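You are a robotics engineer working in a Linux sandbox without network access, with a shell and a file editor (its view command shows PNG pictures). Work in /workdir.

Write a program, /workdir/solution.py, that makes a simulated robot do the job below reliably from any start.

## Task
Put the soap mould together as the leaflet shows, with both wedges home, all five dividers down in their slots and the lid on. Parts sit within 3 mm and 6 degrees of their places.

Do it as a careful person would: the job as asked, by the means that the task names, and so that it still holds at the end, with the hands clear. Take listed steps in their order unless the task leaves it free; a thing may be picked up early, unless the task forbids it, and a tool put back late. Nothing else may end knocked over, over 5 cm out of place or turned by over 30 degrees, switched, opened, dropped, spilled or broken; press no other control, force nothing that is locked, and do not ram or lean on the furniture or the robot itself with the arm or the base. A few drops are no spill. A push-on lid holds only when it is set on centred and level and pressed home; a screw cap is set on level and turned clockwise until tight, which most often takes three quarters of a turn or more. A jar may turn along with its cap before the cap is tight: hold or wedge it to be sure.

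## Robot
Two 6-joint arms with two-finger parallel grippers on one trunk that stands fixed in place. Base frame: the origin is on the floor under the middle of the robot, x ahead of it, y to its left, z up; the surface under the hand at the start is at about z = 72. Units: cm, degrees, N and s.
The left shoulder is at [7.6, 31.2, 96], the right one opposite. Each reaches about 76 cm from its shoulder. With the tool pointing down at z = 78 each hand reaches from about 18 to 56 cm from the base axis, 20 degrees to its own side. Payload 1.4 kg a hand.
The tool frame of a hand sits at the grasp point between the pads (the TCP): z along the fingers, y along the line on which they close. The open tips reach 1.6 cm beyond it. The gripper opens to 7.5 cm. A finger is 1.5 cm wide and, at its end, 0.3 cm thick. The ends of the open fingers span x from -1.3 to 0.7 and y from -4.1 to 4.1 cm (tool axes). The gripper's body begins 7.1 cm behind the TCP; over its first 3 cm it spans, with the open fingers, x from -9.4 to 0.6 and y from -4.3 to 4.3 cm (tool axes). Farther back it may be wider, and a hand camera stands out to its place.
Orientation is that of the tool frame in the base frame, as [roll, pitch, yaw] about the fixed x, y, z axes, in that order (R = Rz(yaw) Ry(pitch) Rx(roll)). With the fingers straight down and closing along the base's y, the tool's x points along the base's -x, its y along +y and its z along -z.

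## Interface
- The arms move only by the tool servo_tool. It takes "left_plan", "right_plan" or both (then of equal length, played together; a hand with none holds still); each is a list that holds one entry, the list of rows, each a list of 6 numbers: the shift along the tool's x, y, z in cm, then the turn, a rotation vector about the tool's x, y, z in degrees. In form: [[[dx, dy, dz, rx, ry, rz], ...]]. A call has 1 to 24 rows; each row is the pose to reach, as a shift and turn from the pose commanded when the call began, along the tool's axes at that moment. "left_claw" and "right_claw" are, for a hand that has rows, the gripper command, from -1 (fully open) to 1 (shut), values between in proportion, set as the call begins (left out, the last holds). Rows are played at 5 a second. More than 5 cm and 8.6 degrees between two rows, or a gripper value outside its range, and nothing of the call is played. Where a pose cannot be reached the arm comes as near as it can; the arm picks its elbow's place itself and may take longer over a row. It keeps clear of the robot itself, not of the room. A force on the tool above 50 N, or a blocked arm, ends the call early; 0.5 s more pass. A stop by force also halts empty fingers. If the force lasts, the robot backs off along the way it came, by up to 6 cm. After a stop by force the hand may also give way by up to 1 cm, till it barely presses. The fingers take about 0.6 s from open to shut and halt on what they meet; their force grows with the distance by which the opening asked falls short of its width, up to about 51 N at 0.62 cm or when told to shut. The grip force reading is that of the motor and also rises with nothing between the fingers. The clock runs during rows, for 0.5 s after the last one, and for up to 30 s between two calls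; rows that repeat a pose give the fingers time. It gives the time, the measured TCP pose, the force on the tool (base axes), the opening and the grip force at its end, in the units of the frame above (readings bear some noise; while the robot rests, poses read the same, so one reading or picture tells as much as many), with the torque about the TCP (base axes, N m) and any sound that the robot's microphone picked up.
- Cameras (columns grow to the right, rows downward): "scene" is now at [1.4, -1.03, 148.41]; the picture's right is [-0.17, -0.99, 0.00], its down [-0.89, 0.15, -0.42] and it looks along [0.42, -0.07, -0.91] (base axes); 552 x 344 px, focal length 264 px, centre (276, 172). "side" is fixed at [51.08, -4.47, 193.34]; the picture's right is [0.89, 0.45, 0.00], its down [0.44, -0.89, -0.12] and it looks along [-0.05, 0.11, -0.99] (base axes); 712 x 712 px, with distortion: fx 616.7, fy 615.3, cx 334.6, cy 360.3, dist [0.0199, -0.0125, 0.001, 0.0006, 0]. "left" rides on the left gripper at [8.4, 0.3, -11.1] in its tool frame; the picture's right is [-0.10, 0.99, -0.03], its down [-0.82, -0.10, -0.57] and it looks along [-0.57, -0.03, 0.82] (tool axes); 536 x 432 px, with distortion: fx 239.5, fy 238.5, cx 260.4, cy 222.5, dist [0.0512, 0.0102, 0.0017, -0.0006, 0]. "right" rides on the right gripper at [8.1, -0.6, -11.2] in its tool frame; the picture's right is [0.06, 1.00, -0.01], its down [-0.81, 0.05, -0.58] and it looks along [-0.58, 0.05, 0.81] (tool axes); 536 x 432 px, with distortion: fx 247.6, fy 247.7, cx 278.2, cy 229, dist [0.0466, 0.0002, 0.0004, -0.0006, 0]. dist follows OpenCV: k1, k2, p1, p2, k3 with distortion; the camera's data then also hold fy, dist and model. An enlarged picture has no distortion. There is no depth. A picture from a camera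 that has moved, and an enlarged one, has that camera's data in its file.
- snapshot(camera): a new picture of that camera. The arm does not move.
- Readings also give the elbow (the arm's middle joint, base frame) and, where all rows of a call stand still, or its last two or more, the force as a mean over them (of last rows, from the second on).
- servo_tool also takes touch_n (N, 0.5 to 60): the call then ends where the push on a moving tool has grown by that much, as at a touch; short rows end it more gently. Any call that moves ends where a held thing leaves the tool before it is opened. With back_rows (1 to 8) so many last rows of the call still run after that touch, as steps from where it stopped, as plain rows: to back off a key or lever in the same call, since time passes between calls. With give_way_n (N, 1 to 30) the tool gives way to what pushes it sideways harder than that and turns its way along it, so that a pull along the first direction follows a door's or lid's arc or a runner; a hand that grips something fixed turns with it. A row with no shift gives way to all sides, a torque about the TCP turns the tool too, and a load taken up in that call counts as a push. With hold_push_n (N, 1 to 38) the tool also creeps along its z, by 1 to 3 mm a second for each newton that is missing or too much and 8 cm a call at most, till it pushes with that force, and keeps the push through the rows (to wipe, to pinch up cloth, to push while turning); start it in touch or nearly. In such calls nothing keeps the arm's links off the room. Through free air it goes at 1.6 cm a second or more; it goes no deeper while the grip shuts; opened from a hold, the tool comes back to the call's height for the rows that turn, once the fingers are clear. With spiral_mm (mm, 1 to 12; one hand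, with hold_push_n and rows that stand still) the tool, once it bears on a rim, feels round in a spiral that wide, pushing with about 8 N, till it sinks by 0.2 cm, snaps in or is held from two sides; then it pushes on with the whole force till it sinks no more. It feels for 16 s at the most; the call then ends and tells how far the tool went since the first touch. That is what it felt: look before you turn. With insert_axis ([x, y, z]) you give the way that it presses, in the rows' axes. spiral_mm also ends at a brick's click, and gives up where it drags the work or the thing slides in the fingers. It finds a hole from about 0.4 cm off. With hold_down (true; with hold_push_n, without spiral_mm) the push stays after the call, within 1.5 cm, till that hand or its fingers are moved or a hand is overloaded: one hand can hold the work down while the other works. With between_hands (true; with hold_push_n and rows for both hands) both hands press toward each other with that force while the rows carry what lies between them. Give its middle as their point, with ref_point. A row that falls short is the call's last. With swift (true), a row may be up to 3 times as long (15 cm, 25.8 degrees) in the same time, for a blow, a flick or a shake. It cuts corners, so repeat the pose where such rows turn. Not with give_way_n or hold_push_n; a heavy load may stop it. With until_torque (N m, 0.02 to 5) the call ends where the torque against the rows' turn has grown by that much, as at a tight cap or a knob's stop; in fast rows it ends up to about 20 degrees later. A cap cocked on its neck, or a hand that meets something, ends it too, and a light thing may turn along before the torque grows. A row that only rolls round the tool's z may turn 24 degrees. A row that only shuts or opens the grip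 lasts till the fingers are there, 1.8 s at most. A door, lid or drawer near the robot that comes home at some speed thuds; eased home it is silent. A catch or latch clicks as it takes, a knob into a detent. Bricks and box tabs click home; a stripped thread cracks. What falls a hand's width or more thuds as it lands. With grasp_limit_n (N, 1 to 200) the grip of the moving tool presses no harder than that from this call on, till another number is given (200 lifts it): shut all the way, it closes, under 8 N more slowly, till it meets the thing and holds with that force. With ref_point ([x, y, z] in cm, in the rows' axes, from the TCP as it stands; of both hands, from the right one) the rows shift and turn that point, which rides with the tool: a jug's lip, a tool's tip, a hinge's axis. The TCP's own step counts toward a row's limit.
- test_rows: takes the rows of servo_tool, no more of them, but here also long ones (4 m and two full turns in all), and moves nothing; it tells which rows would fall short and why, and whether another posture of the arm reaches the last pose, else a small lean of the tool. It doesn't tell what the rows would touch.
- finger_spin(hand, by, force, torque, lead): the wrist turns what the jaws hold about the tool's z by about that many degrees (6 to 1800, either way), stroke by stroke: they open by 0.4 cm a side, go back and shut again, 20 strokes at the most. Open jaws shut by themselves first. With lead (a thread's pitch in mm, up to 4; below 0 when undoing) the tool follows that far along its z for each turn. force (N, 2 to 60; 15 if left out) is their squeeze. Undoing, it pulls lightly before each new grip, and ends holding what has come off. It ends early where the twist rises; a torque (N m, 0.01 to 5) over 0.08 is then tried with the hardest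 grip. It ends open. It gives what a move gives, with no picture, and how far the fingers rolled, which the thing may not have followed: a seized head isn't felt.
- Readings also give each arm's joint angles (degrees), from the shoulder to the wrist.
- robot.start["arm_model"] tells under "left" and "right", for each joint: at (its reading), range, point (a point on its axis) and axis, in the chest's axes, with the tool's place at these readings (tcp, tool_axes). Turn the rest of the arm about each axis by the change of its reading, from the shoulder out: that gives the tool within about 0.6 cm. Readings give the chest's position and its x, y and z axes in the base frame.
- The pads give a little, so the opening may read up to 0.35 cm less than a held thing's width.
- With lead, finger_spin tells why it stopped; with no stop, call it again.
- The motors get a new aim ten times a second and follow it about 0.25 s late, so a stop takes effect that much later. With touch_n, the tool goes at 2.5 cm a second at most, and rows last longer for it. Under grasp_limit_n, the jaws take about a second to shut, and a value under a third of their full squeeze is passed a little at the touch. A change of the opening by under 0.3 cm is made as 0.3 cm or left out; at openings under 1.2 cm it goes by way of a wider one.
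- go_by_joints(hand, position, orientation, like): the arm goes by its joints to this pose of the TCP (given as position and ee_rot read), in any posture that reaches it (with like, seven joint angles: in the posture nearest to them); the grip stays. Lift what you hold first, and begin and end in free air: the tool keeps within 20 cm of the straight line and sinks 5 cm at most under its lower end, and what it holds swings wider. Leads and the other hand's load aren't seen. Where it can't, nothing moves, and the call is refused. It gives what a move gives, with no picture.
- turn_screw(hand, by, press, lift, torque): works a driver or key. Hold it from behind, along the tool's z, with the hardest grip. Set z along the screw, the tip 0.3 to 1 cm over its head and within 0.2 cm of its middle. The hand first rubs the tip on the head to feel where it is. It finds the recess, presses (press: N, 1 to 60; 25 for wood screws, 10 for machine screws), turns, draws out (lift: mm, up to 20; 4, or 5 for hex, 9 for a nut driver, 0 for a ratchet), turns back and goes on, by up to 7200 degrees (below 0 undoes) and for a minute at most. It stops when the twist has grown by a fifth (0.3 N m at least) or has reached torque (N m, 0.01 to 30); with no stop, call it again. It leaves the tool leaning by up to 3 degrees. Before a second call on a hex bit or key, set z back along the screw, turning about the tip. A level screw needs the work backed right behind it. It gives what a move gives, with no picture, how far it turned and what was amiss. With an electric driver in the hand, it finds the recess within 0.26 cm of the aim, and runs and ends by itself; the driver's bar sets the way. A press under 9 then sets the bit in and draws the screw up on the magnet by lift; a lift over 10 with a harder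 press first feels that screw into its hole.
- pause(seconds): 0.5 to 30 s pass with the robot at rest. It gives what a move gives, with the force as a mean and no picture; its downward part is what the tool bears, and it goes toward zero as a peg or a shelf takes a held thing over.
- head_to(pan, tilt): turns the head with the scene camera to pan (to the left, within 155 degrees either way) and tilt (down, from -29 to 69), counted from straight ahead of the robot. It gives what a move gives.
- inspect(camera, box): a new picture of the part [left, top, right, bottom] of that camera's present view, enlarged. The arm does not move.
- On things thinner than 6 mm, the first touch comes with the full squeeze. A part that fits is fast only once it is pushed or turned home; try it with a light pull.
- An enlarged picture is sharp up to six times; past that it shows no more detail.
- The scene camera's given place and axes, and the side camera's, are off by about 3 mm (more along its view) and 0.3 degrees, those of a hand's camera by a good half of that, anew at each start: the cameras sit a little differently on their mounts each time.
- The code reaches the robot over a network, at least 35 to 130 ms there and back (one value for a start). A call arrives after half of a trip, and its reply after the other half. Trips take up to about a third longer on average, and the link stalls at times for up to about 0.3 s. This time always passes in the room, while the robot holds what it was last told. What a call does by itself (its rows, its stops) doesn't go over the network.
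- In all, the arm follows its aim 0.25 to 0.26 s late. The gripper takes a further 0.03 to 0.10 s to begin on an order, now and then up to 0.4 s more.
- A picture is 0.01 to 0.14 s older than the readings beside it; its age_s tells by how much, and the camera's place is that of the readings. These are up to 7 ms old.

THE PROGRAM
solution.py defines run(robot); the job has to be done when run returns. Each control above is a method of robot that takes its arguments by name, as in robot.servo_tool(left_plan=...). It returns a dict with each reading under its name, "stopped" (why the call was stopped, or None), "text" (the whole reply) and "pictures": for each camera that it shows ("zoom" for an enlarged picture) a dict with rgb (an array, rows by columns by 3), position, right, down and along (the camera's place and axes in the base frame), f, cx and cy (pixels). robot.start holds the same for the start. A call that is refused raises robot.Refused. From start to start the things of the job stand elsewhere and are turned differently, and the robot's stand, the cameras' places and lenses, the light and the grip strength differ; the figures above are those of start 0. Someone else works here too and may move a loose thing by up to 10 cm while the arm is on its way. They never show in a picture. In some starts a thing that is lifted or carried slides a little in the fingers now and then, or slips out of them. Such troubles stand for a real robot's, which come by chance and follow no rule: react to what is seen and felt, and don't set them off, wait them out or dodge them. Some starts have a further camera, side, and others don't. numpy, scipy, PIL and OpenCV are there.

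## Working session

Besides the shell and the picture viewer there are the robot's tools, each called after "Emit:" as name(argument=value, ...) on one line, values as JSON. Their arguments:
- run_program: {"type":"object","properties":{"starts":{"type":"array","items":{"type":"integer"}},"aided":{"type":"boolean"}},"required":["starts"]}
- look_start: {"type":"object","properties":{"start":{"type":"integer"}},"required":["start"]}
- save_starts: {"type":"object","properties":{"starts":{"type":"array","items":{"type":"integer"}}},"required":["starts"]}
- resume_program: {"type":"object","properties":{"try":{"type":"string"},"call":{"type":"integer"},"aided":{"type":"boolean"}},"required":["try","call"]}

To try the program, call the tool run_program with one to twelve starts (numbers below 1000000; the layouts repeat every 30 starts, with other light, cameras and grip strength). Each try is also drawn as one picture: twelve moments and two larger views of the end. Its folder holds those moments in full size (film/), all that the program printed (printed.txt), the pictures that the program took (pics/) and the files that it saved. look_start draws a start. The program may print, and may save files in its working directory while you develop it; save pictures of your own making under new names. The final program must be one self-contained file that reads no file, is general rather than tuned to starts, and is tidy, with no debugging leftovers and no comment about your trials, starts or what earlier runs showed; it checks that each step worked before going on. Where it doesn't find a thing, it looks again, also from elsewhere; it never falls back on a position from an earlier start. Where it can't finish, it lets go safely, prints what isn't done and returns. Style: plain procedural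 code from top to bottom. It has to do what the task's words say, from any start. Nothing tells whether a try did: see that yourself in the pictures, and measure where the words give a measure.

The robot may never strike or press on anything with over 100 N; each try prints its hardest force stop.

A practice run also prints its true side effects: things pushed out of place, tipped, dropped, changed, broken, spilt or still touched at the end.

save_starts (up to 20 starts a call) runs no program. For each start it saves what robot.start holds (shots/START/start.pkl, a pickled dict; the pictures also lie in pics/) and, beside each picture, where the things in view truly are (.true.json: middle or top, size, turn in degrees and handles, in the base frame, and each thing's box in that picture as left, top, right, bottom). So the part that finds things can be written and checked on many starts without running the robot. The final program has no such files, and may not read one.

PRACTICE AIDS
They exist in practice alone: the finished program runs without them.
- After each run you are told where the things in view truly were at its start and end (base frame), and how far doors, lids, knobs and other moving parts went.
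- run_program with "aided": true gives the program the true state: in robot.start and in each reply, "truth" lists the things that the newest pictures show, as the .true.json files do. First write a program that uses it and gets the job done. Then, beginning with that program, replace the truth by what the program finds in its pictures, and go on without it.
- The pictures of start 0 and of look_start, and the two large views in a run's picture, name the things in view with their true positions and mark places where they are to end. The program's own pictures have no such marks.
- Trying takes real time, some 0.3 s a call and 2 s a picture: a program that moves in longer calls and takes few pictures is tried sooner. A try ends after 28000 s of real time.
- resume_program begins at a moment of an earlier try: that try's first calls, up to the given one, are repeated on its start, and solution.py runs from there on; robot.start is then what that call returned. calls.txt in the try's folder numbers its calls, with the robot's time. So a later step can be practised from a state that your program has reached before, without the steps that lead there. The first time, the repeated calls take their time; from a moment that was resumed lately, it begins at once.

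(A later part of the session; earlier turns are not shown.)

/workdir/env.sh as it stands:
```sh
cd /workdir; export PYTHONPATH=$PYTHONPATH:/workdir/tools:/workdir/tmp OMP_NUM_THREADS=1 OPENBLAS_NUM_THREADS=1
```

```bash
. /workdir/env.sh; cd /workdir; cat src/p9a_planning.py
```

```text
# ---------------------------------------------------------------- places and grasps

SYMMETRIES = {"side": [0 * X, Y], "end board": [0 * X, X, Y, Z], "divider": [0 * X, X, Y, Z], "wedge": [0 * X], "lid": [0 * X, Z]}


def station(kind, frame, way, in_mould=False):
    """Somewhere to put a part. way lists its shifts along its own y and upward: high above, at the rim, and further in."""
    return Record(kind=kind, pose=frame, way=np.array(way) * job.scale[1:], in_mould=in_mould, next_grasp=None, tries=0, part=None)


def make_places():
    """The places in the mould, in the leaflet's order."""
    into_groove = [(0.6, 4.1), (0, 1.55), (-0.08, 0)]
    into_slots = [(0, 6.2), (0, 5.4), (0, 4.1), (0, 2.1), (0, 0)]
    into_pocket = [(-0.7, 7.2), (-0.2, 3.5), (-0.2, 2.1), (0, 0)]
    rows = [("side", (0, y, 4.6), yaw, into_groove) for y, yaw in ((4.56, 180), (-4.535, 0))]
    rows += [("end board", (x, 0.012, 5.19), 90, into_slots) for x in span(8.847)]
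    rows += [("wedge", (x, -6.52, 3.71), 0, into_pocket) for x in span(6.288)]
    rows += [("divider", (2.794 * i, 0.012, 5.24), 90, into_slots) for i in range(-2, 3)]
    rows += [("lid", (0, 0.012, 6.97), 0, [(0, 2.3), (0, 1.2), (0, 0)])]
    return [station(kind, pose(job.scale * centre, yaw * Z), way, True) for kind, centre, yaw, way in rows]


def seats(place):
    """The poses that fill a place; those of a plate follow the slots of the two sides as they have come to lie."""
    frame = place.pose
    sides = sorted((part.pose[:2, 3] for part in job.parts if part.kind == "side" and part.place), key=lambda middle: middle[1])
    if place.kind in ("end board", "divider") and len(sides) == 2:
        near, far = np.clip(np.array(sides)[:, 0], -0.1, 0.1)
        frame = twist([(near + far) / 2, 0, 0, 0, 0, np.degrees((near - far) / 8.3)], frame[:3, 3]) @ frame
    return frame @ pose(turn=180 * np.array(SYMMETRIES[place.kind]))


def misfit(part, place):
    """How far the part's top is beside its seat, how far the part stands proud of it, and by how much it is turned."""
    rim, frames = job.shapes[part.kind].rim, seats(place)
    frame = frames[displacement(part.kind, part.pose, frames).argmin()]
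    there = moved(frame, rim)
    off = moved(part.pose, rim) - there
    top = there[:, 2] > there[:, 2].max() - 0.5
    return norm(off[top, :2].mean(0)), max(abs(off[:, 2].mean()), off[:, 2].max() - 0.15), norm(difference(part.pose, frame)[3:])


def is_seated(part, place, limits=(0.33, 0.24, 5.5)):
    return part.kind == place.kind and np.less(misfit(part, place), limits).all()


def pinches(kind):
    """Where a part can be pinched: point, closing axis, width, cost, and the rough way of the fingers, if it matters."""
    if kind == "lid":
        return ([((0, 0, z), turned(Z, yaw)[:3, 0], 2.7, 3 * (z - 2.3), -Z) for yaw in range(0, 180, 15) for z in (2.3, 2.8, 3.3)]
                + [((x, 4.2 * s, 0.68), Z, 1.365, 4, -s * Y) for x in (-4, 0, 4) for s in (-1, 1)])
    if kind == "wedge":
        rows = ([((0, y, z), X, 2.28, 3 * (z - 1.55)) for y in (-0.5, 0, 0.5) for z in (1.55, 1.75, 1.95)]
                + [((x, 0, z), Y, 2.56, 3 * (z - 1.55) + abs(x)) for x in (-0.5, 0, 0.5) for z in (1.55, 1.75, 1.95)]
                + [((x, 0.9, 0), Z, 4.52, 3) for x in span(0.4)] + [((x, -0.6, 1.55), Z, 1.43, 3) for x in span(0.4)]
                + [((x, 0.81, -0.1), Y, 0.94, 3) for x in span(0.4)] + [((0, 0.8, z), X, 2.28, 1) for z in (-1, 0.3)])
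        return [(*row, 0 * Z) for row in rows]
    length, width, half, spots = {"side": (10.63, 1.344, 3.083, (-7, -4.2, -1.4, 1.4, 4.2, 7)),
                                  "end board": (4.29, 1.152, 2.52, (-1.5, 0, 1.5)), "divider": (4.3, 0.28, 2.52, (-1.5, 0, 1.5))}[kind]
    rows = []
    for s in (-1, 1):
        rows.append(((s * (length - 2), 0, 0), Y, width, length / 2, -s * X))
        for x in spots:
            cost = 1.2 * abs(x) / max(spots)
            rows += [((x, 0, s * (half - depth)), Y, width, cost + 3 * (2.5 - depth), -s * Z) for depth in (2.5, 1.9, 1.3)]
            rows += [((x + np.sign(x), s * (0.6 - width / 2 + short), 0), Z, 2 * half, cost + 3 + 3 * short, -s * Y)
                     for short in (-1, 0.15, 0.45)]
    return rows


def grasp_set(kind):
    """Tool poses in the part's frame, with their widths and costs."""
    tools, widths, costs = [], [], []
    shape = job.shapes[kind]
    low, high = shape.rim.min(0) - 0.1, shape.rim.max(0) + 0.1
    for point, axis, width, cost, inward in pinches(kind):
        width *= norm(axis * job.scale)
        onto_axis = turned(unit(np.cross(Y, axis)), np.degrees(np.arccos(np.clip(axis[1], -1, 1))))
        around = pose(job.scale * point) @ onto_axis @ turned(Y, np.arange(0, 360, 7.5))
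        around = np.concatenate([around, around @ turned(Z, 180)]) @ pose(-Z)
        around = around[around[:, :3, 2] @ inward >= 0.3 * norm(inward)]
        points = moved(around, hand_points(width + 0.6)[::2])
        hits = ((points > low) & (points < high)).all(-1)
        hits[hits] = inside(shape.planes, points[hits], 0.1)
        around = around[~hits.any(1)]
        tools.extend(around)
        widths += [width] * len(around)
        costs += [cost] * len(around)
    return Record(kind=kind, tools=np.array(tools), widths=np.array(widths), costs=np.array(costs))


def straddle(tools, widths, angle):
    """Grasps of a side with the hand leaning across it by this angle, and the openings that this takes."""
    half, level = 3.083 * job.scale[2], tools[..., 2, 3] + tools[..., 2, 2]
    bite = half + 0.6 - np.abs(level)
    pivots = np.multiply.outer(np.sign(level) * (half - bite / 2), Z)
    lean = np.radians(abs(angle))
    return pose(pivots, angle * X) @ pose(-pivots) @ tools, (widths + bite * np.sin(lean)) / np.cos(lean)


def tipped(frame, angle):
    """An upright side, tipped about its foot."""
    return twist([0, 0, 0, *frame[:3, 0] * angle], frame[:3, 3] - 3.083 * job.scale[2] * Z) @ frame


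# ---------------------------------------------------------------- planning

REGRASP_COST, HANDOVER_COST = 12, 30


def room_around(part):
    """The heights of all but this part, and the distance to it from the points of a grid."""
    heights = height_map(scenery(part))
    level = np.array([cv2.distanceTransform(np.uint8(heights < z), cv2.DIST_L2, 3) for z in np.arange(-1.25, 12, CELL)])
    level = np.minimum(level, 9) ** 2
    squares = level.copy()
    for k in range(1, 9):
        np.minimum(squares[k:], level[:-k] + k * k, out=squares[k:])
    nearby = ndimage.maximum_filter(np.where(heights < TALL_THINGS, heights, 0), 23)
    return Record(heights=heights, distance=np.sqrt(squares) * CELL, nearby=nearby)


def clearance(room, points):
    level = np.clip((points[..., 2] + 1.3) / CELL, 0, len(room.distance) - 1).astype(int)
    return room.distance[(level, *cells(points))]


def lift_out(kind, frames, room):
    """How far a part has to rise from these poses to be above what stands near."""
    return np.maximum(1.2 - headroom(room.nearby, moved(frames, job.shapes[kind].rim[:120])), 4)


def grasp_costs(grasps, frames, room):
    """For each pose, hand and grasp: the cost, and the room beside the fingers."""
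    upward = np.einsum("pi,gij->pgj", frames[:, 2, :3], grasps.tools[:, :3, :3])
    at, by = np.nonzero((upward[..., 2] < -0.25) & (np.abs(upward[..., 1]) < 0.93) & (grasps.widths < OPEN - 0.5))
    tools = frames[at] @ grasps.tools[by]
    shut, apart = hand_points(0), hand_points(1) - hand_points(0)
    from_tip = norm(shut - 1.6 * Z, axis=1)
    chosen = np.random.default_rng(0).random(len(shut)) < 0.08 + np.exp(-from_tip / 1.5)
    gap = np.full(len(tools), 9.0)
    for point, spread, distance in zip(shut[chosen], apart[chosen], from_tip[chosen]):
        local = point + spread * (grasps.widths[by, None] + 0.5)
        gap = np.minimum(gap, clearance(room, np.einsum("nij,nj->ni", tools[:, :3, :3], local) + tools[:, :3, 3]) - 0.04 * distance)
    at, by, tools, gap = (values[gap > 0.05] for values in (at, by, tools, gap))
    cost = grasps.costs[by] + 5 * np.exp(-gap / 0.25) + 2 * (1 + tools[:, 2, 2])
    above = raised(tools, lift_out(grasps.kind, frames, room)[at, None] + 0.5)
    costs, gaps = np.full((2, len(frames), 2, len(grasps.tools)), np.inf)
    for hand, arm in enumerate(job.arms.values()):
        setbacks = sum(4 * (np.abs(tools - tool) < (0.2, 0.2, 0.2, 1.5)).all((1, 2)) for tool in arm.setbacks)
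        costs[at, hand, by] = cost + setbacks + np.maximum(effort(arm, tools), effort(arm, above))
        gaps[at, hand, by] = gap
    return costs, gaps


def leaning_costs(grasps, frames, room):
    """Like grasp_costs, but the hand may lean across a side that it can't reach otherwise; also gives that lean."""
    options = []
    for angle in range(-42, 43, 6) if grasps.kind == "side" else [0]:
        tools, widths = straddle(grasps.tools, grasps.widths, angle)
        widths[(grasps.widths > 2) & (angle != 0)] = OPEN
        costs, gaps = grasp_costs(Record(kind=grasps.kind, tools=tools, widths=widths, costs=grasps.costs), frames, room)
        options.append([costs + abs(angle) / 5 + (angle != 0), gaps, np.full(gaps.shape, angle)])
    options = np.array(options)
    return np.take_along_axis(options, options[:, :1].argmin(0)[None], 0)[0]


def rest_stations(kind, room, steady=True):
    """Where a part can be put down to be taken anew. A wedge or a divider that stands by itself isn't steady."""
    spots = grid((-9, -3, 3, 9), (-13, -17), [0], np.arange(0, 360, 20))
    lying = rests(kind)[int(steady and kind in ("wedge", "divider")):]
    frames = (pose(spots[:, :3], spots[:, 3:] * Z)[:, None] @ lying).reshape(-1, 4, 4)
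    frames = job.rng.permutation(frames[room.nearby[cells(moved(frames, job.shapes[kind].rim[:120]))].max(1) < 0.2])
    stations = [station(kind, frame, [(0, 1.8), (0, 0.6), (0, 0.15)]) for frame in frames[:250 if kind == "wedge" else 100]]
    if kind == "wedge":
        for holder in np.array(WEDGE_HOLDERS):
            if clearance(room, job.scale * (holder + 4 * Z)) > 0.5:
                stations.append(station(kind, pose(job.scale * (holder + (0, -0.81, 2.26))), [(-0.1, 4.3), (-0.1, 3.4), (-0.1, 2.1), (0, 0.2)]))
    return stations


def handover(grasps, picking, onward, room):
    """The best station in the air for passing the part to the other hand, and its cost for each hand and grasp.

    picking and onward are, for each hand and grasp, the costs of getting there and of going on from there.
    """
    rng, count = job.rng, 1500
    middles = moved(inv(mould_frame(job.model)), rng.uniform((32, -14, 0), (52, 14, 0), (count, 3)))
    middles[:, 2] = rng.uniform(11, 22, count)
    frames = pose(middles, Rotation.random(count, rng).as_rotvec(degrees=True))
    heights = ndimage.maximum_filter(room.heights, 31)
    frames = frames[headroom(heights, moved(frames, job.shapes[grasps.kind].rim[:60])) > 3]
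    chosen, holding, hands = [], [], []
    for hand, arm in enumerate(job.arms.values()):
        by = np.concatenate([np.argsort(cost + rng.uniform(0, 12, len(cost)))[:24] for cost in (picking[hand], onward[hand], grasps.costs)])
        tools = frames[:, None] @ grasps.tools[by]
        outward = arm.side * (mould_frame(job.model) @ tools)[..., 1, 2]
        cost = np.maximum(effort(arm, tools), effort(arm, tools @ pose(-7 * Z))) + 8 * np.maximum(outward + 0.4, 0) + tools[..., 2, 3] / 8
        holding.append(np.where(headroom(heights, moved(tools, hand_points(OPEN)[::25])) > 3, cost + grasps.costs[by], np.inf))
        hands.append(np.array([moved(grasps.tools[i], hand_points(grasps.widths[i] + 1.5)) for i in by]))
        chosen.append(by)
    gap = np.array([KDTree(points).query(hands[1][:, ::4], distance_upper_bound=6)[0].min(1) for points in hands[0]])
    both = holding[0][:, :, None] + holding[1][:, None]
    pair = HANDOVER_COST + both.min(0, initial=np.inf) + np.where(gap > 1, 12 * np.exp(-gap / 1.2), np.inf)
    pairs, chosen = np.array([pair, pair.T]), np.array(chosen)
    to_go = np.take_along_axis(onward, chosen, 1)
    for _ in range(2):
        passing = pairs + to_go[::-1, None]
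        to_go = np.minimum(to_go, passing.min(2))
    total = passing + np.take_along_axis(picking, chosen, 1)[..., None]
    hand, give, take = np.unravel_index(total.argmin(), total.shape)
    costs = np.full(picking.shape, np.inf)
    costs[hand, chosen[hand, give]] = passing[hand, give, take]
    meeting = station(grasps.kind, frames[np.argmin(holding[hand][:, give] + holding[1 - hand][:, take])], [(0, 0)])
    meeting.next_grasp, meeting.next_width = (values[chosen[1 - hand, take]] for values in (grasps.tools, grasps.widths))
    return meeting, costs


def plan(part, place):
    """The next move on the part's cheapest way to a place or, with no place, down onto the board; None if there is no way.

    A part that is held keeps its grasp for that move.
    """
    kind, room, grasps, arms = part.kind, room_around(part), job.grasps[part.kind], list(job.arms.values())
    holds = [arm.held is part for arm in arms]
    for arm in itertools.compress(arms, holds):
        grasps = Record(kind=kind, tools=np.array([*grasps.tools, inv(arm.hold)]),
                        widths=np.append(grasps.widths, arm.opening), costs=np.append(grasps.costs, 0))
    picking, gaps, pick_leans = leaning_costs(grasps, part.pose[None], room)[:, 0]
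    if any(holds):
        picking[:] = np.inf
        picking[holds, -1] = 0
    stations, (costs, _, leans) = [], np.zeros((3, 0) + picking.shape)
    if place:
        stations = [station(kind, frame, place.way / job.scale[1:], True) for frame in seats(place)]
        costs, _, leans = leaning_costs(grasps, seats(place), room)
    onward = costs.min(0, initial=np.inf)
    if (picking + onward).min() > REGRASP_COST + 6:
        spare = rest_stations(kind, room, place is not None)
        via = resting = grasp_costs(grasps, np.array([s.pose for s in spare]).reshape(-1, 4, 4), room)[0]
        for _ in range(2 if place else 0):
            via = resting + REGRASP_COST + (resting + onward).min((1, 2), keepdims=True)
            onward = np.minimum(onward, via.min(0, initial=np.inf))
        stations, costs = stations + spare, np.concatenate([costs, via])
    if place and kind != "wedge" and picking.min() < np.inf and (picking + onward).min() > HANDOVER_COST + 20:
        meeting, passing = handover(grasps, picking, onward, room)
        stations, costs = stations + [meeting], np.concatenate([costs, [passing]])
    total = picking + costs
    if total.min(initial=np.inf) == np.inf:
        return None
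    to, hand, by = np.unravel_index(total.argmin(), total.shape)
    return Record(part=part, arm=arms[hand], grasp=grasps.tools[by], width=grasps.widths[by], slack=0.5 + min(gaps[hand, by] * 1.2, 0.9),
                  lift=lift_out(kind, part.pose, room), pick_lean=pick_leans[hand, by], put_lean=leans[to, hand, by] if to < len(leans) else 0,
                  station=stations[to], cost=total.min())
```

```bash
. /workdir/env.sh; cd /workdir; cat src/p9b_handling.py
```

```text
# ---------------------------------------------------------------- keeping track of the parts

def look(camera, target, radius, part=None):
    """A list with a located view of target, or an empty one."""
    view = photograph(camera, target, radius)
    if view is None or not (locate(view, target, 0.45, 0.6, part) or locate(view, target, 1.1, 1.5, part)):
        return []
    learn_from(view, target)
    return [view]


def look_at(part, *cameras):
    radius = 14 if part.kind in ("side", "lid") else 11
    return [view for camera in cameras for view in look(camera, part.pose[:3, 3] - Z, radius, part)]


def displacement(kind, a, b):
    """How far the part's edges lie apart between two poses at the most."""
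    rim = job.shapes[kind].rim[:60]
    return norm(moved(a, rim) - moved(b, rim), axis=-1).max(-1)


def track(part, views):
    """Update the pose of a part that is about where it was; tells whether the views show it."""
    views = [view for view in views if view is not None]
    if not views:
        return False
    best = refit(part, views, 0.2, 2)
    if best.quality < LEAST_QUALITY[part.kind] + 0.15:
        frames = twist(job.rng.normal(size=(4000, 6)) * np.repeat([0.8, 10], 3), part.pose[:3, 3]) @ part.pose
        frames = rough_search(job.shapes[part.kind], [clues(view, part.kind, part) for view in views], frames, False)
        fits = [refit(part, views, 0.15, 2, frame) for frame in frames]
        best = max([best] + [fit for fit in fits if fit.quality > best.quality + 0.05], key=lambda fit: fit.quality)
    if best.quality < LEAST_QUALITY[part.kind]:
        return False
    part.pose, part.quality = best.pose, best.quality
    return True


def observe(arm, part, known=False):
    """Measure the hand and a part in or near it; for a known part the hand's own camera will do if nothing has changed."""
    views = look_at(part, arm.name)
    if arm.held:
        part.pose = tool_now(arm) @ arm.hold
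    if known:
        fit = refit(part, views, 0.1, 0.7)
        if fit.quality > 0.45 and displacement(part.kind, fit.pose, part.pose) < 0.25:
            return True
    if not track(part, views + look_at(part, "scene", other_arm(arm).name)):
        return False
    if arm.held:
        arm.hold = inv(tool_now(arm)) @ part.pose
    return True


def review(views, centre, radius):
    """Follow or forget the parts around centre that the views don't show where they were."""
    for part in job.parts:
        if norm(part.pose[:2, 3] - centre[:2]) > radius or any(arm.held is part for arm in job.arms.values()):
            continue
        fit = refit(part, views, 0.1, 1)
        if fit.count < 60 or (fit.quality > LEAST_QUALITY[part.kind] + 0.1 and displacement(part.kind, fit.pose, part.pose) < 0.5):
            continue
        if not track(part, views):
            forget(part)
        elif part.place and not is_seated(part, part.place, (0.5, 0.4, 7)):
            part.place = None


def search(centre, kind):
    """Take stock around centre, and then further and further away as long as a part of this kind is missing."""
    centre = np.append(np.clip(centre[:2], (-36, -20), (36, 10)), 2)
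    areas = sorted(grid((-28, 0, 28), (-14, 5), [2]), key=lambda area: norm(area - centre))
    for target in [centre] + areas:
        park_both()
        views = [view for camera in ("scene", *job.arms) for view in look(camera, target, 20)]
        arm = job.arms["left" if moved(mould_frame(job.model), target)[0, 1] > 0 else "right"]
        for direction in ((-0.5, -0.4, 1), (0.5, -0.4, 1)):
            travel(arm, viewpoint(arm, target, direction, 28, 13), OPEN)
            views += look(arm.name, target, 20)
        review(views, target, 18)
        for other in COUNTS:
            while missing(other) and hunt(other, views, target, 18):
                pass
        if not missing(kind):
            return


# ---------------------------------------------------------------- picking and putting

TOLERANCES = {"side": (0.1, 0.2, 0.25, 1.5, 0.7, 0.5), "end board": (0.13, 0.08, 0.25, 1, 1, 0.7), "divider": (0.13, 0.06, 0.25, 1, 1, 0.6),
              "wedge": (0.13, 0.13, 0.25, 1.5, 1.5, 1.5), "lid": (0.1, 0.1, 0.25, 1, 0.7, 0.5)}


def grip(arm, opening, force=200):
    play(arm, [arm.command - arm.sag] * 2, opening, grasp_limit_n=force)


def lag(arm):
    return (tool_now(arm) - arm.aim)[:3, 3]


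def rise(arm, goal, speed=1.0):
    """Glide up to goal, making up for friction and for stops when a part settles in the fingers."""
    for _ in range(2):
        if glide(arm, goal, speed=speed):
            break
    if lag(arm)[2] < -0.5:
        glide(arm, raised(arm.aim, min(-lag(arm)[2], 2.5)), speed=speed)


def line_up(arm, part, goal, tolerance, known=False):
    """Hover and correct by sight. goal is the pose for a held part, else the tool's offset from the part.

    The hand always comes down onto its aim, so that the joints' friction acts alike each time.
    """
    before = part.pose
    for attempt in range(6):
        aim = goal @ inv(arm.hold) if arm.held else part.pose @ goal
        if not glide(arm, raised(aim, 1.2), aim, speed=0.7):
            return False
        arm.sag = arm.sag + 0.6 * (arm.command - arm.sag - arm.joints)
        if not observe(arm, part, known or attempt > 0):
            return False
        if displacement(part.kind, part.pose, goal if arm.held else before) > (3 if arm.held else 1):
            return False
        error = inv(goal) @ part.pose if arm.held else inv(part.pose @ goal) @ tool_now(arm)
        if (np.abs(difference(error, np.eye(4))) < np.multiply(tolerance, 1 + 0.15 * attempt)).all():
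            break
    return True


def pick(move):
    """Take the part and lift it clear; tells whether the hand has it."""
    arm, part = move.arm, move.part
    offset, opening = straddle(move.grasp, move.width, move.pick_lean)
    tool, (_, closing, pointing) = part.pose @ offset, (part.pose @ move.grasp)[:3, :3].T
    up = unit(Z - closing[2] * closing) if abs(closing[2]) < 0.9 else -pointing
    hover = (moved(part.pose, job.shapes[part.kind].rim) @ up).max() + 0.8 - (moved(tool, hand_points(opening + 1)) @ up).min()
    by_thin_edges = part.kind == "divider" and move.width > 1
    opening += 1.2 if by_thin_edges else move.slack
    arm.setbacks.append(tool)
    hovering = pose(hover * up) @ tool
    if not (travel(arm, raised(hovering, max(1.2, move.lift - hover)), opening)
            and line_up(arm, part, inv(part.pose) @ hovering, (0.2, 0.12, 0.2, 0.7 if move.width > 4 else 1.5, 1.5, 1.5))):
        return False
    tool = part.pose @ offset
    glide(arm, pose(0.6 * up) @ tool, speed=0.7)
    tool = raised(tool, -np.clip(lag(arm)[2], -0.5, 0.5))
    glide(arm, raised(tool, -0.8 * by_thin_edges), speed=0.5)
    if lag(arm) @ up < 1.2:
        grip(arm, 0, 10)
        if move.pick_lean:
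            shift = (tipped(part.pose, np.clip(move.pick_lean, -12, 12)) @ move.grasp - part.pose @ move.grasp)[:3, 3]
            tool = pose(shift * [1, 1, 0]) @ tool
            glide(arm, tool, speed=0.4)
            rise(arm, raised(tool, 2), 0.4)
        grip(arm, 0, 14 if by_thin_edges else 200)
        if abs(arm.opening - move.width) < min(0.6, 0.6 * move.width):
            arm.held, arm.hold = part, inv(move.grasp)
            rise(arm, pose(move.lift * unit(Z + up * [1, 1, 0] / 2)) @ tool)
            if arm.held:
                arm.setbacks.pop()
                return True
        grip(arm, opening)
    rise(arm, raised(hovering, 2))
    return False


def sink(arm, frame, last):
    """Lower the held part to this pose; where it hangs on a rim, sway it lightly. Tells whether it got there."""
    tool = frame @ inv(arm.hold)
    aim = raised(tool, -0.5 * last)
    axes = np.argsort(TOLERANCES[arm.held.kind][:2])
    if not glide(arm, aim, speed=0.45):
        return False
    for axis in axes:
        height = tool_now(arm)[2, 3] - tool[2, 3]
        if height < (0.2 if last else 0.45):
            return True
        sway = np.outer([0, 0.55, -0.55, 0.35, -0.25, 0.1, 0], [*frame[:3, axis], 0, 0, 0])
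        sway[:, 5] = 0, 1, 1, -1, -1, 0.5, 0
        if not glide(arm, *(twist(sway, frame[:3, 3]) @ raised(tool, height - 0.35)), aim, speed=0.3):
            return False
    return tool_now(arm)[2, 3] - tool[2, 3] < 0.45


def insert(move):
    """Lower the held part into its station, lining it up anew as long as it hangs."""
    arm, part, goal = move.arm, move.part, move.station
    high, rim, *inner = [pose(shift * goal.pose[:3, 1] + height * Z) @ tipped(goal.pose, move.put_lean) for shift, height in goal.way]
    rim, inner[-1] = raised(rim, abs(move.put_lean) / 100), raised(inner[-1], min(abs(move.put_lean) / 35, 0.75))
    tolerance = np.array(TOLERANCES[part.kind]) * (1 if len(inner) > 1 or goal.in_mould else 2)
    if not travel(arm, raised(high, 1.2) @ inv(arm.hold)) or not line_up(arm, part, high, np.repeat([0.45, 2.5], 3)):
        return False
    if not glide(arm, raised(high, min(rim[2, 3] + 0.8 - high[2, 3], 0)) @ inv(arm.hold)):
        return False
    for attempt in range(4):
        aside = pose(attempt * 0.04 * job.rng.normal(size=3) * [1, 1, 0])
        if not (arm.held and line_up(arm, part, aside @ rim, tolerance, attempt == 0)):
            return False
        if all(arm.held and sink(arm, aside @ frame, frame is inner[-1]) for frame in inner):
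            if move.put_lean or not goal.in_mould or not observe(arm, part) or is_seated(part, goal, (0.5, 0.4 + 0.1 * attempt, 7)):
                return True
        rise(arm, raised(arm.aim, (rim @ inv(arm.hold) - arm.aim)[2, 3]))
    return False


def release(move):
    """Let go and back off; a side that went in leaning is pushed upright with the lower finger."""
    arm, part = move.arm, move.part
    offset, opening = straddle(inv(arm.hold), move.width, move.put_lean)
    arm.held = None
    grip(arm, opening + 0.9)
    if move.put_lean:
        part.pose = move.station.pose
        push = np.sign(move.put_lean) * np.cross(Z, part.pose[:3, 0])
        upright = part.pose @ offset
        upright = raised(upright, max(0, part.pose[2, 3] + 0.3 - moved(upright, hand_points(opening + 0.9))[:, 2].min()))
        glide(arm, pose(0.6 * push) @ upright, speed=0.3)
        glide(arm, pose((0.6 - np.clip(lag(arm) @ push, -0.6, 0)) * push) @ upright, upright, speed=0.3)
    rise(arm, raised(arm.aim, 6), 1.3)


def hand_over(move):
    """Pass the held part to the other hand."""
    giver, taker, part, meeting = move.arm, other_arm(move.arm), move.part, move.station
    back = pose(-7 * Z)
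    if not travel(giver, meeting.pose @ inv(giver.hold)):
        return
    if track(part, [photograph(giver.name, part.pose[:3, 3], 14)]):
        giver.hold = inv(tool_now(giver)) @ part.pose
    if travel(taker, part.pose @ meeting.next_grasp @ back, meeting.next_width + 2):
        for distance in (4.5, 0):
            taker.sag = taker.sag + 0.6 * (taker.command - taker.sag - taker.joints)
            track(part, [photograph(taker.name, part.pose[:3, 3], 14)])
            arrived = glide(taker, part.pose @ meeting.next_grasp @ pose(-distance * Z), speed=0.7)
        if arrived and norm(lag(taker)) < 1.5:
            grip(taker, 0, 10)
            grip(taker, 0)
        if abs(taker.opening - meeting.next_width) < min(0.6, 0.6 * meeting.next_width):
            giver.held, taker.held, taker.hold = None, part, inv(meeting.next_grasp)
        empty = giver if taker.held else taker
        grip(empty, max(empty.opening, meeting.next_width) + 1.5)
        glide(empty, empty.aim @ back)
    park(giver if taker.held else taker)


def poke(spots, *shifts):
    """Set the shut fingertips on one of the spots and move them to these shifts from it; gives the arm that did so."""
    count = 6000
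    spots, leans = job.rng.choice(spots, count), job.rng.normal(size=(count, 3)) * [28, 28, 0]
    tools = pose(spots, leans) @ turned(X, 180) @ turned(Z, job.rng.uniform(0, 360, count)) @ pose(-1.6 * Z)
    ends = pose(shifts[-1] * [1, 1, 0]) @ tools
    points = hand_points(0)[::3]
    points = points[points[:, 2] < 0.3]
    heights = ndimage.maximum_filter(height_map(scenery()), 5)
    gap = np.minimum(headroom(heights, moved(tools, points)), headroom(heights, moved(ends, points)))
    costs = np.array([effort(arm, raised(tools, 4)) + effort(arm, tools) + effort(arm, ends) for arm in job.arms.values()])
    costs += np.where(gap > 0.2, 20 * (1 + tools[:, 2, 2]) + norm(spots - spots.mean(0) - shifts[-1] / 4, axis=1), np.inf)
    hand, best = np.unravel_index(costs.argmin(), costs.shape)
    arm = list(job.arms.values())[hand]
    park(other_arm(arm))
    if costs.min() < np.inf and travel(arm, raised(tools[best], 4), 0):
        for height in (2, 1):
            glide(arm, raised(tools[best], height), speed=0.7)
            arm.sag = arm.sag + 0.6 * (arm.command - arm.sag - arm.joints)
            look(arm.name, spots[best], 11)
        glide(arm, *(pose(shifts) @ tools[best]), speed=0.5)
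        rise(arm, raised(ends[best], 5))
    return arm


def press(part):
    """Push home a part that stands proud in its place."""
    rim = moved(part.pose, job.shapes[part.kind].rim)
    top = rim[rim[:, 2] > rim[:, 2].max() - 0.3].mean(0)
    return poke([top], -(5 if part.kind == "wedge" else 2) * Z)


def drag(part):
    """Slide a part that can't be grasped toward where it can, under a fingertip."""
    room, shape = room_around(part), job.shapes[part.kind]
    shifts = job.rng.uniform(-9, 9, (60, 3)) * [1, 1, 0]
    way = pose(np.linspace(0.1, 1, 10)[:, None, None] * shifts) @ part.pose
    blocked = np.maximum(-0.3 - headroom(room.heights, moved(way, shape.rim[:150])), 0).clip(0, 1).sum(0)
    costs = grasp_costs(job.grasps[part.kind], way[-1], room)[0].min((1, 2))
    far = norm(moved(mould_frame(job.model), way[-1, :, :3, 3])[:, :2] - (40, 0), axis=1)
    shift = shifts[np.argmin(np.minimum(costs, 25) + 10 * blocked + far)]
    facing = shape.facing @ part.pose[2, :3]
    top = moved(part.pose, shape.skin[facing > facing.max() - 0.05])
    return poke(0.75 * top + 0.25 * top.mean(0), -1.5 * Z, shift - 1.5 * Z)
```

```bash
. /workdir/env.sh; cd /workdir; cat src/p9c_job.py; cat src/dev.py
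```

```text
# ---------------------------------------------------------------- the job

def open_places():
    return [place for place in job.places if not any(part.place is place for part in job.parts)]


def holder():
    return next((arm for arm in job.arms.values() if arm.held), None)


def carry(move, place):
    """Bring the held part to a station, planning anew where that fails; tells whether it was set down."""
    part = move.part
    for attempt in range(8):
        if move.station.next_grasp is not None:
            hand_over(move)
        elif insert(move):
            release(move)
            return True
        elif move.arm.held:
            move.arm.setbacks.append(move.station.pose @ move.grasp)
            observe(move.arm, part)
            review([view for camera in ("scene", *job.arms) for view in look(camera, 4 * Z, 14, part)], 4 * Z, 14)
        if not holder():
            return False
        go_on = attempt < 5 and open_places()[0] is place
        move = (go_on and plan(part, place)) or plan(part, None)
        if not move:
            break
    put_down(holder())
    return False


def put_down(arm):
    """Lower the held part, however it sits in the hand, onto the free front of the board and let go."""
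    part = arm.held
    rim = moved(part.pose, job.shapes[part.kind].rim)
    tool = pose((0, -15.5, 0) - np.append(part.pose[:2, 3], rim[:, 2].min())) @ tool_now(arm)
    if effort(arm, tool) < np.inf:
        travel(arm, raised(tool, 4))
    gap = headroom(height_map(scenery(part)), moved(part.pose, job.shapes[part.kind].rim))
    glide(arm, raised(arm.aim, -max(gap, 0) - 0.3), speed=0.7)
    release(Record(arm=arm, part=part, width=arm.opening, put_lean=0))


def next_move(place):
    """The best move toward filling the place; the part that was begun with comes first."""
    loose = [part for part in job.parts if part.kind == place.kind and not part.place]
    for parts in ([part for part in loose if part is place.part], [part for part in loose if part is not place.part]):
        moves = [move for move in (plan(part, place) for part in parts) if move]
        if moves:
            return min(moves, key=lambda move: move.cost)
        if parts and on_base(parts[0]):
            break
    return None


def on_base(part):
    return (np.abs(moved(part.pose, job.shapes[part.kind].rim)[:, :2]) < (12, 9)).all(1).any()


def work_on(place):
    """One step toward filling the place, and a look at what came of it."""
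    loose = [part for part in job.parts if part.kind == place.kind and not part.place]
    if not loose:
        search(np.array(STORES[place.kind], float), place.kind)
        return
    part = min(loose, key=lambda part: norm(part.pose[:3, 3] - place.pose[:3, 3]))
    calm = True
    if place.tries % 2 == 0 and is_seated(part, place, (0.4, 1.5, 6)) and place.kind not in ("side", "lid"):
        arm = press(part)
    else:
        move = next_move(place)
        if move and not (place.kind == "lid" and place.tries == 1 and move.cost > 6):
            part = place.part = move.part
            park(other_arm(move.arm))
            calm = carry(move, place) if pick(move) else True
            arm = max(job.arms.values(), key=lambda arm: np.abs(arm.joints - arm.park).max())
        else:
            arm = drag(part)
    if not (calm and observe(arm, part)):
        forget(part)
        search(part.pose[:3, 3], part.kind)
        place.part = next((part for part in job.parts[::-1] if part.kind == place.kind), None)


def run(robot):
    start_job(robot)
    if not find_board():
        print("Not done: the work board with the mould's base wasn't found.")
        return
    find_parts(survey())
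    job.places, job.grasps = make_places(), {kind: grasp_set(kind) for kind in COUNTS}
    while open_places() and open_places()[0].tries < 12:
        place = open_places()[0]
        place.tries += 1
        work_on(place)
        for part in job.parts:
            part.place = part.place or next((place for place in open_places() if is_seated(part, place)), None)
    park_both()
    if open_places():
        print("Not done, not in place:", ", ".join(place.kind for place in open_places()))

# ---- development harness
import pickle as _pk, time as _tm, copy as _cp, traceback as _tb, os as _os
np.set_printoptions(precision=2,suppress=True,linewidth=200)
_D=Record(w=_tm.time(),log=[],n=0,truth=None,t=0,npic=0,out=None,views=[])
def dbg(*a):
    if _D.out is None: _D.out=open('dbg.txt','w')
    print('[%d p%d t%.0f c%.0f w%.0f]'%(_D.n,_D.npic,_D.t,_tm.process_time(),_tm.time()-_D.w),*[round(float(x),2) if isinstance(x,(float,np.floating)) else x for x in a],file=_D.out,flush=True)
class _Proxy:
    def __init__(s,r):
        s._r=r;s.start=r.start;s.Refused=r.Refused;s._keep('start',{},r.start)
    def _keep(s,name,kw,r):
        if r.get('truth'): _D.truth=r['truth']
        _D.t=r.get('t',_D.t)
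        _D.log.append((name,kw,{k:(v if k!='pictures' else {c:{a:(b if a!='rgb' else b.shape) for a,b in p.items()} for c,p in v.items()}) for k,v in r.items()}))
        if r.get('stopped'): dbg('STOPPED',name,r['stopped'])
        for w in('thud','click','crack','short'):
            if w in r.get('text',''): i=r['text'].index(w);dbg('TEXT',r['text'][max(0,i-80):i+120].replace('\n',' '))
    def __getattr__(s,name):
        def f(**kw):
            r=getattr(s._r,name)(**kw);_D.n+=1;_D.npic+=name=='inspect';s._keep(name,kw,r);return r
        return f
_photograph=photograph
def photograph(*a,**k):
    v=_photograph(*a,**k)
    if v is not None: v.npic=_D.npic;v.truth=_D.truth;_D.views.append(v)
    for o in _D.views[:-60]: o.image=None;o.tints={}
    return v
_locate=locate
def locate(view,target,*a):
    p=view.pose;ok=_locate(view,target,*a);t=pose(target)
    dbg('  locate',view.camera,view.npic,ok,view.share,view.count,difference(view.pose@inv(p)@t,t));view.parts=[(q.kind,q.pose) for q in job.parts];return ok
def _save():
    vs=[Record(**{k:x for k,x in vars(v).items() if k not in('image','tints')}) for v in _D.views]
    _pk.dump(Record(log=_D.log,views=vs,job=Record(**{k:v for k,v in vars(job).items() if k!='robot'})),open('log.pkl','wb'))
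_run=run
def run(robot):
    try: _run(_Proxy(robot))
    except Exception: dbg(_tb.format_exc());print(_tb.format_exc()[-600:])
    finally: dbg('end');_save()
def _wrap(name,before=None,after=None):
    f=globals()[name]
    def g(*a,**k):
        s=before(*a,**k) if before else None
        r=f(*a,**k)
        if after: after(r,s,*a,**k)
        return r
    globals()[name]=g
_rel=lambda a,b:difference(inv(b)@a,np.eye(4))
def _snap(views):
    for v in views: v.parts=[(q.kind,q.pose) for q in job.parts]
_wrap('track',lambda p,v:p.pose,lambda r,s,p,v:(dbg(' track',p.kind,r,p.quality,_rel(p.pose,s),[x.npic for x in v]),_snap(v)))
_wrap('pick',lambda m:dbg('PICK',m.part.kind,m.arm.name,m.part.pose[:3,3],'w',m.width,'slack',m.slack,'cost',m.cost,'lean',m.pick_lean,m.put_lean,'to',m.station.pose[:3,3]),lambda r,s,m:dbg(' picked',r,m.arm.opening))
_wrap('insert',lambda m:dbg(' INSERT',m.arm.name,m.put_lean,m.station.pose[:3,3]),lambda r,s,m:dbg(' insert',r,m.arm.opening,'hold',_rel(m.arm.hold@m.grasp,np.eye(4))))
_wrap('line_up',lambda *a:_D.npic,lambda r,s,a,p,g,*t:dbg(' line_up',r,_D.npic-s,_rel(p.pose,g) if a.held else _rel(tool_now(a),p.pose@g)))
_wrap('sink',lambda *a:_D.n,lambda r,s,a,*x:dbg(' sink',r,_D.n-s,lag(a)[2],_D.log[-1][2][a.name+'_wrist_force']))
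_wrap('search',lambda c,k:dbg('SEARCH',k,c),lambda r,s,c,k:dbg(' missing',[k for k in COUNTS if missing(k)]))
_wrap('hunt',None,lambda r,s,k,v,*a:(dbg(' hunt',k,*([r.quality,r.pose[:3,3],r.pose[2,:3]] if r else []),[x.npic for x in v]),_snap(v)) if hasattr(job,'places') else 0)
_wrap('forget',lambda p:dbg(' forget',p.kind,p.pose[:3,3]))
_wrap('hand_over',lambda m:dbg('HANDOVER',m.arm.name,m.station.pose[:3,3],m.station.next_width),lambda r,s,m:dbg(' handed',[(a.name,a.held is not None,a.opening) for a in job.arms.values()]))
_wrap('poke',lambda p,*s:dbg('PUSH',p[0],s[-1]))
_is_seated=is_seated
def is_seated(part,place,*a):
    r=_is_seated(part,place,*a)
    if part.kind==place.kind and misfit(part,place)[0]<1.2: dbg('FILLED' if r and not a else ' misfit',part.kind,np.array(misfit(part,place)))
    return r
```

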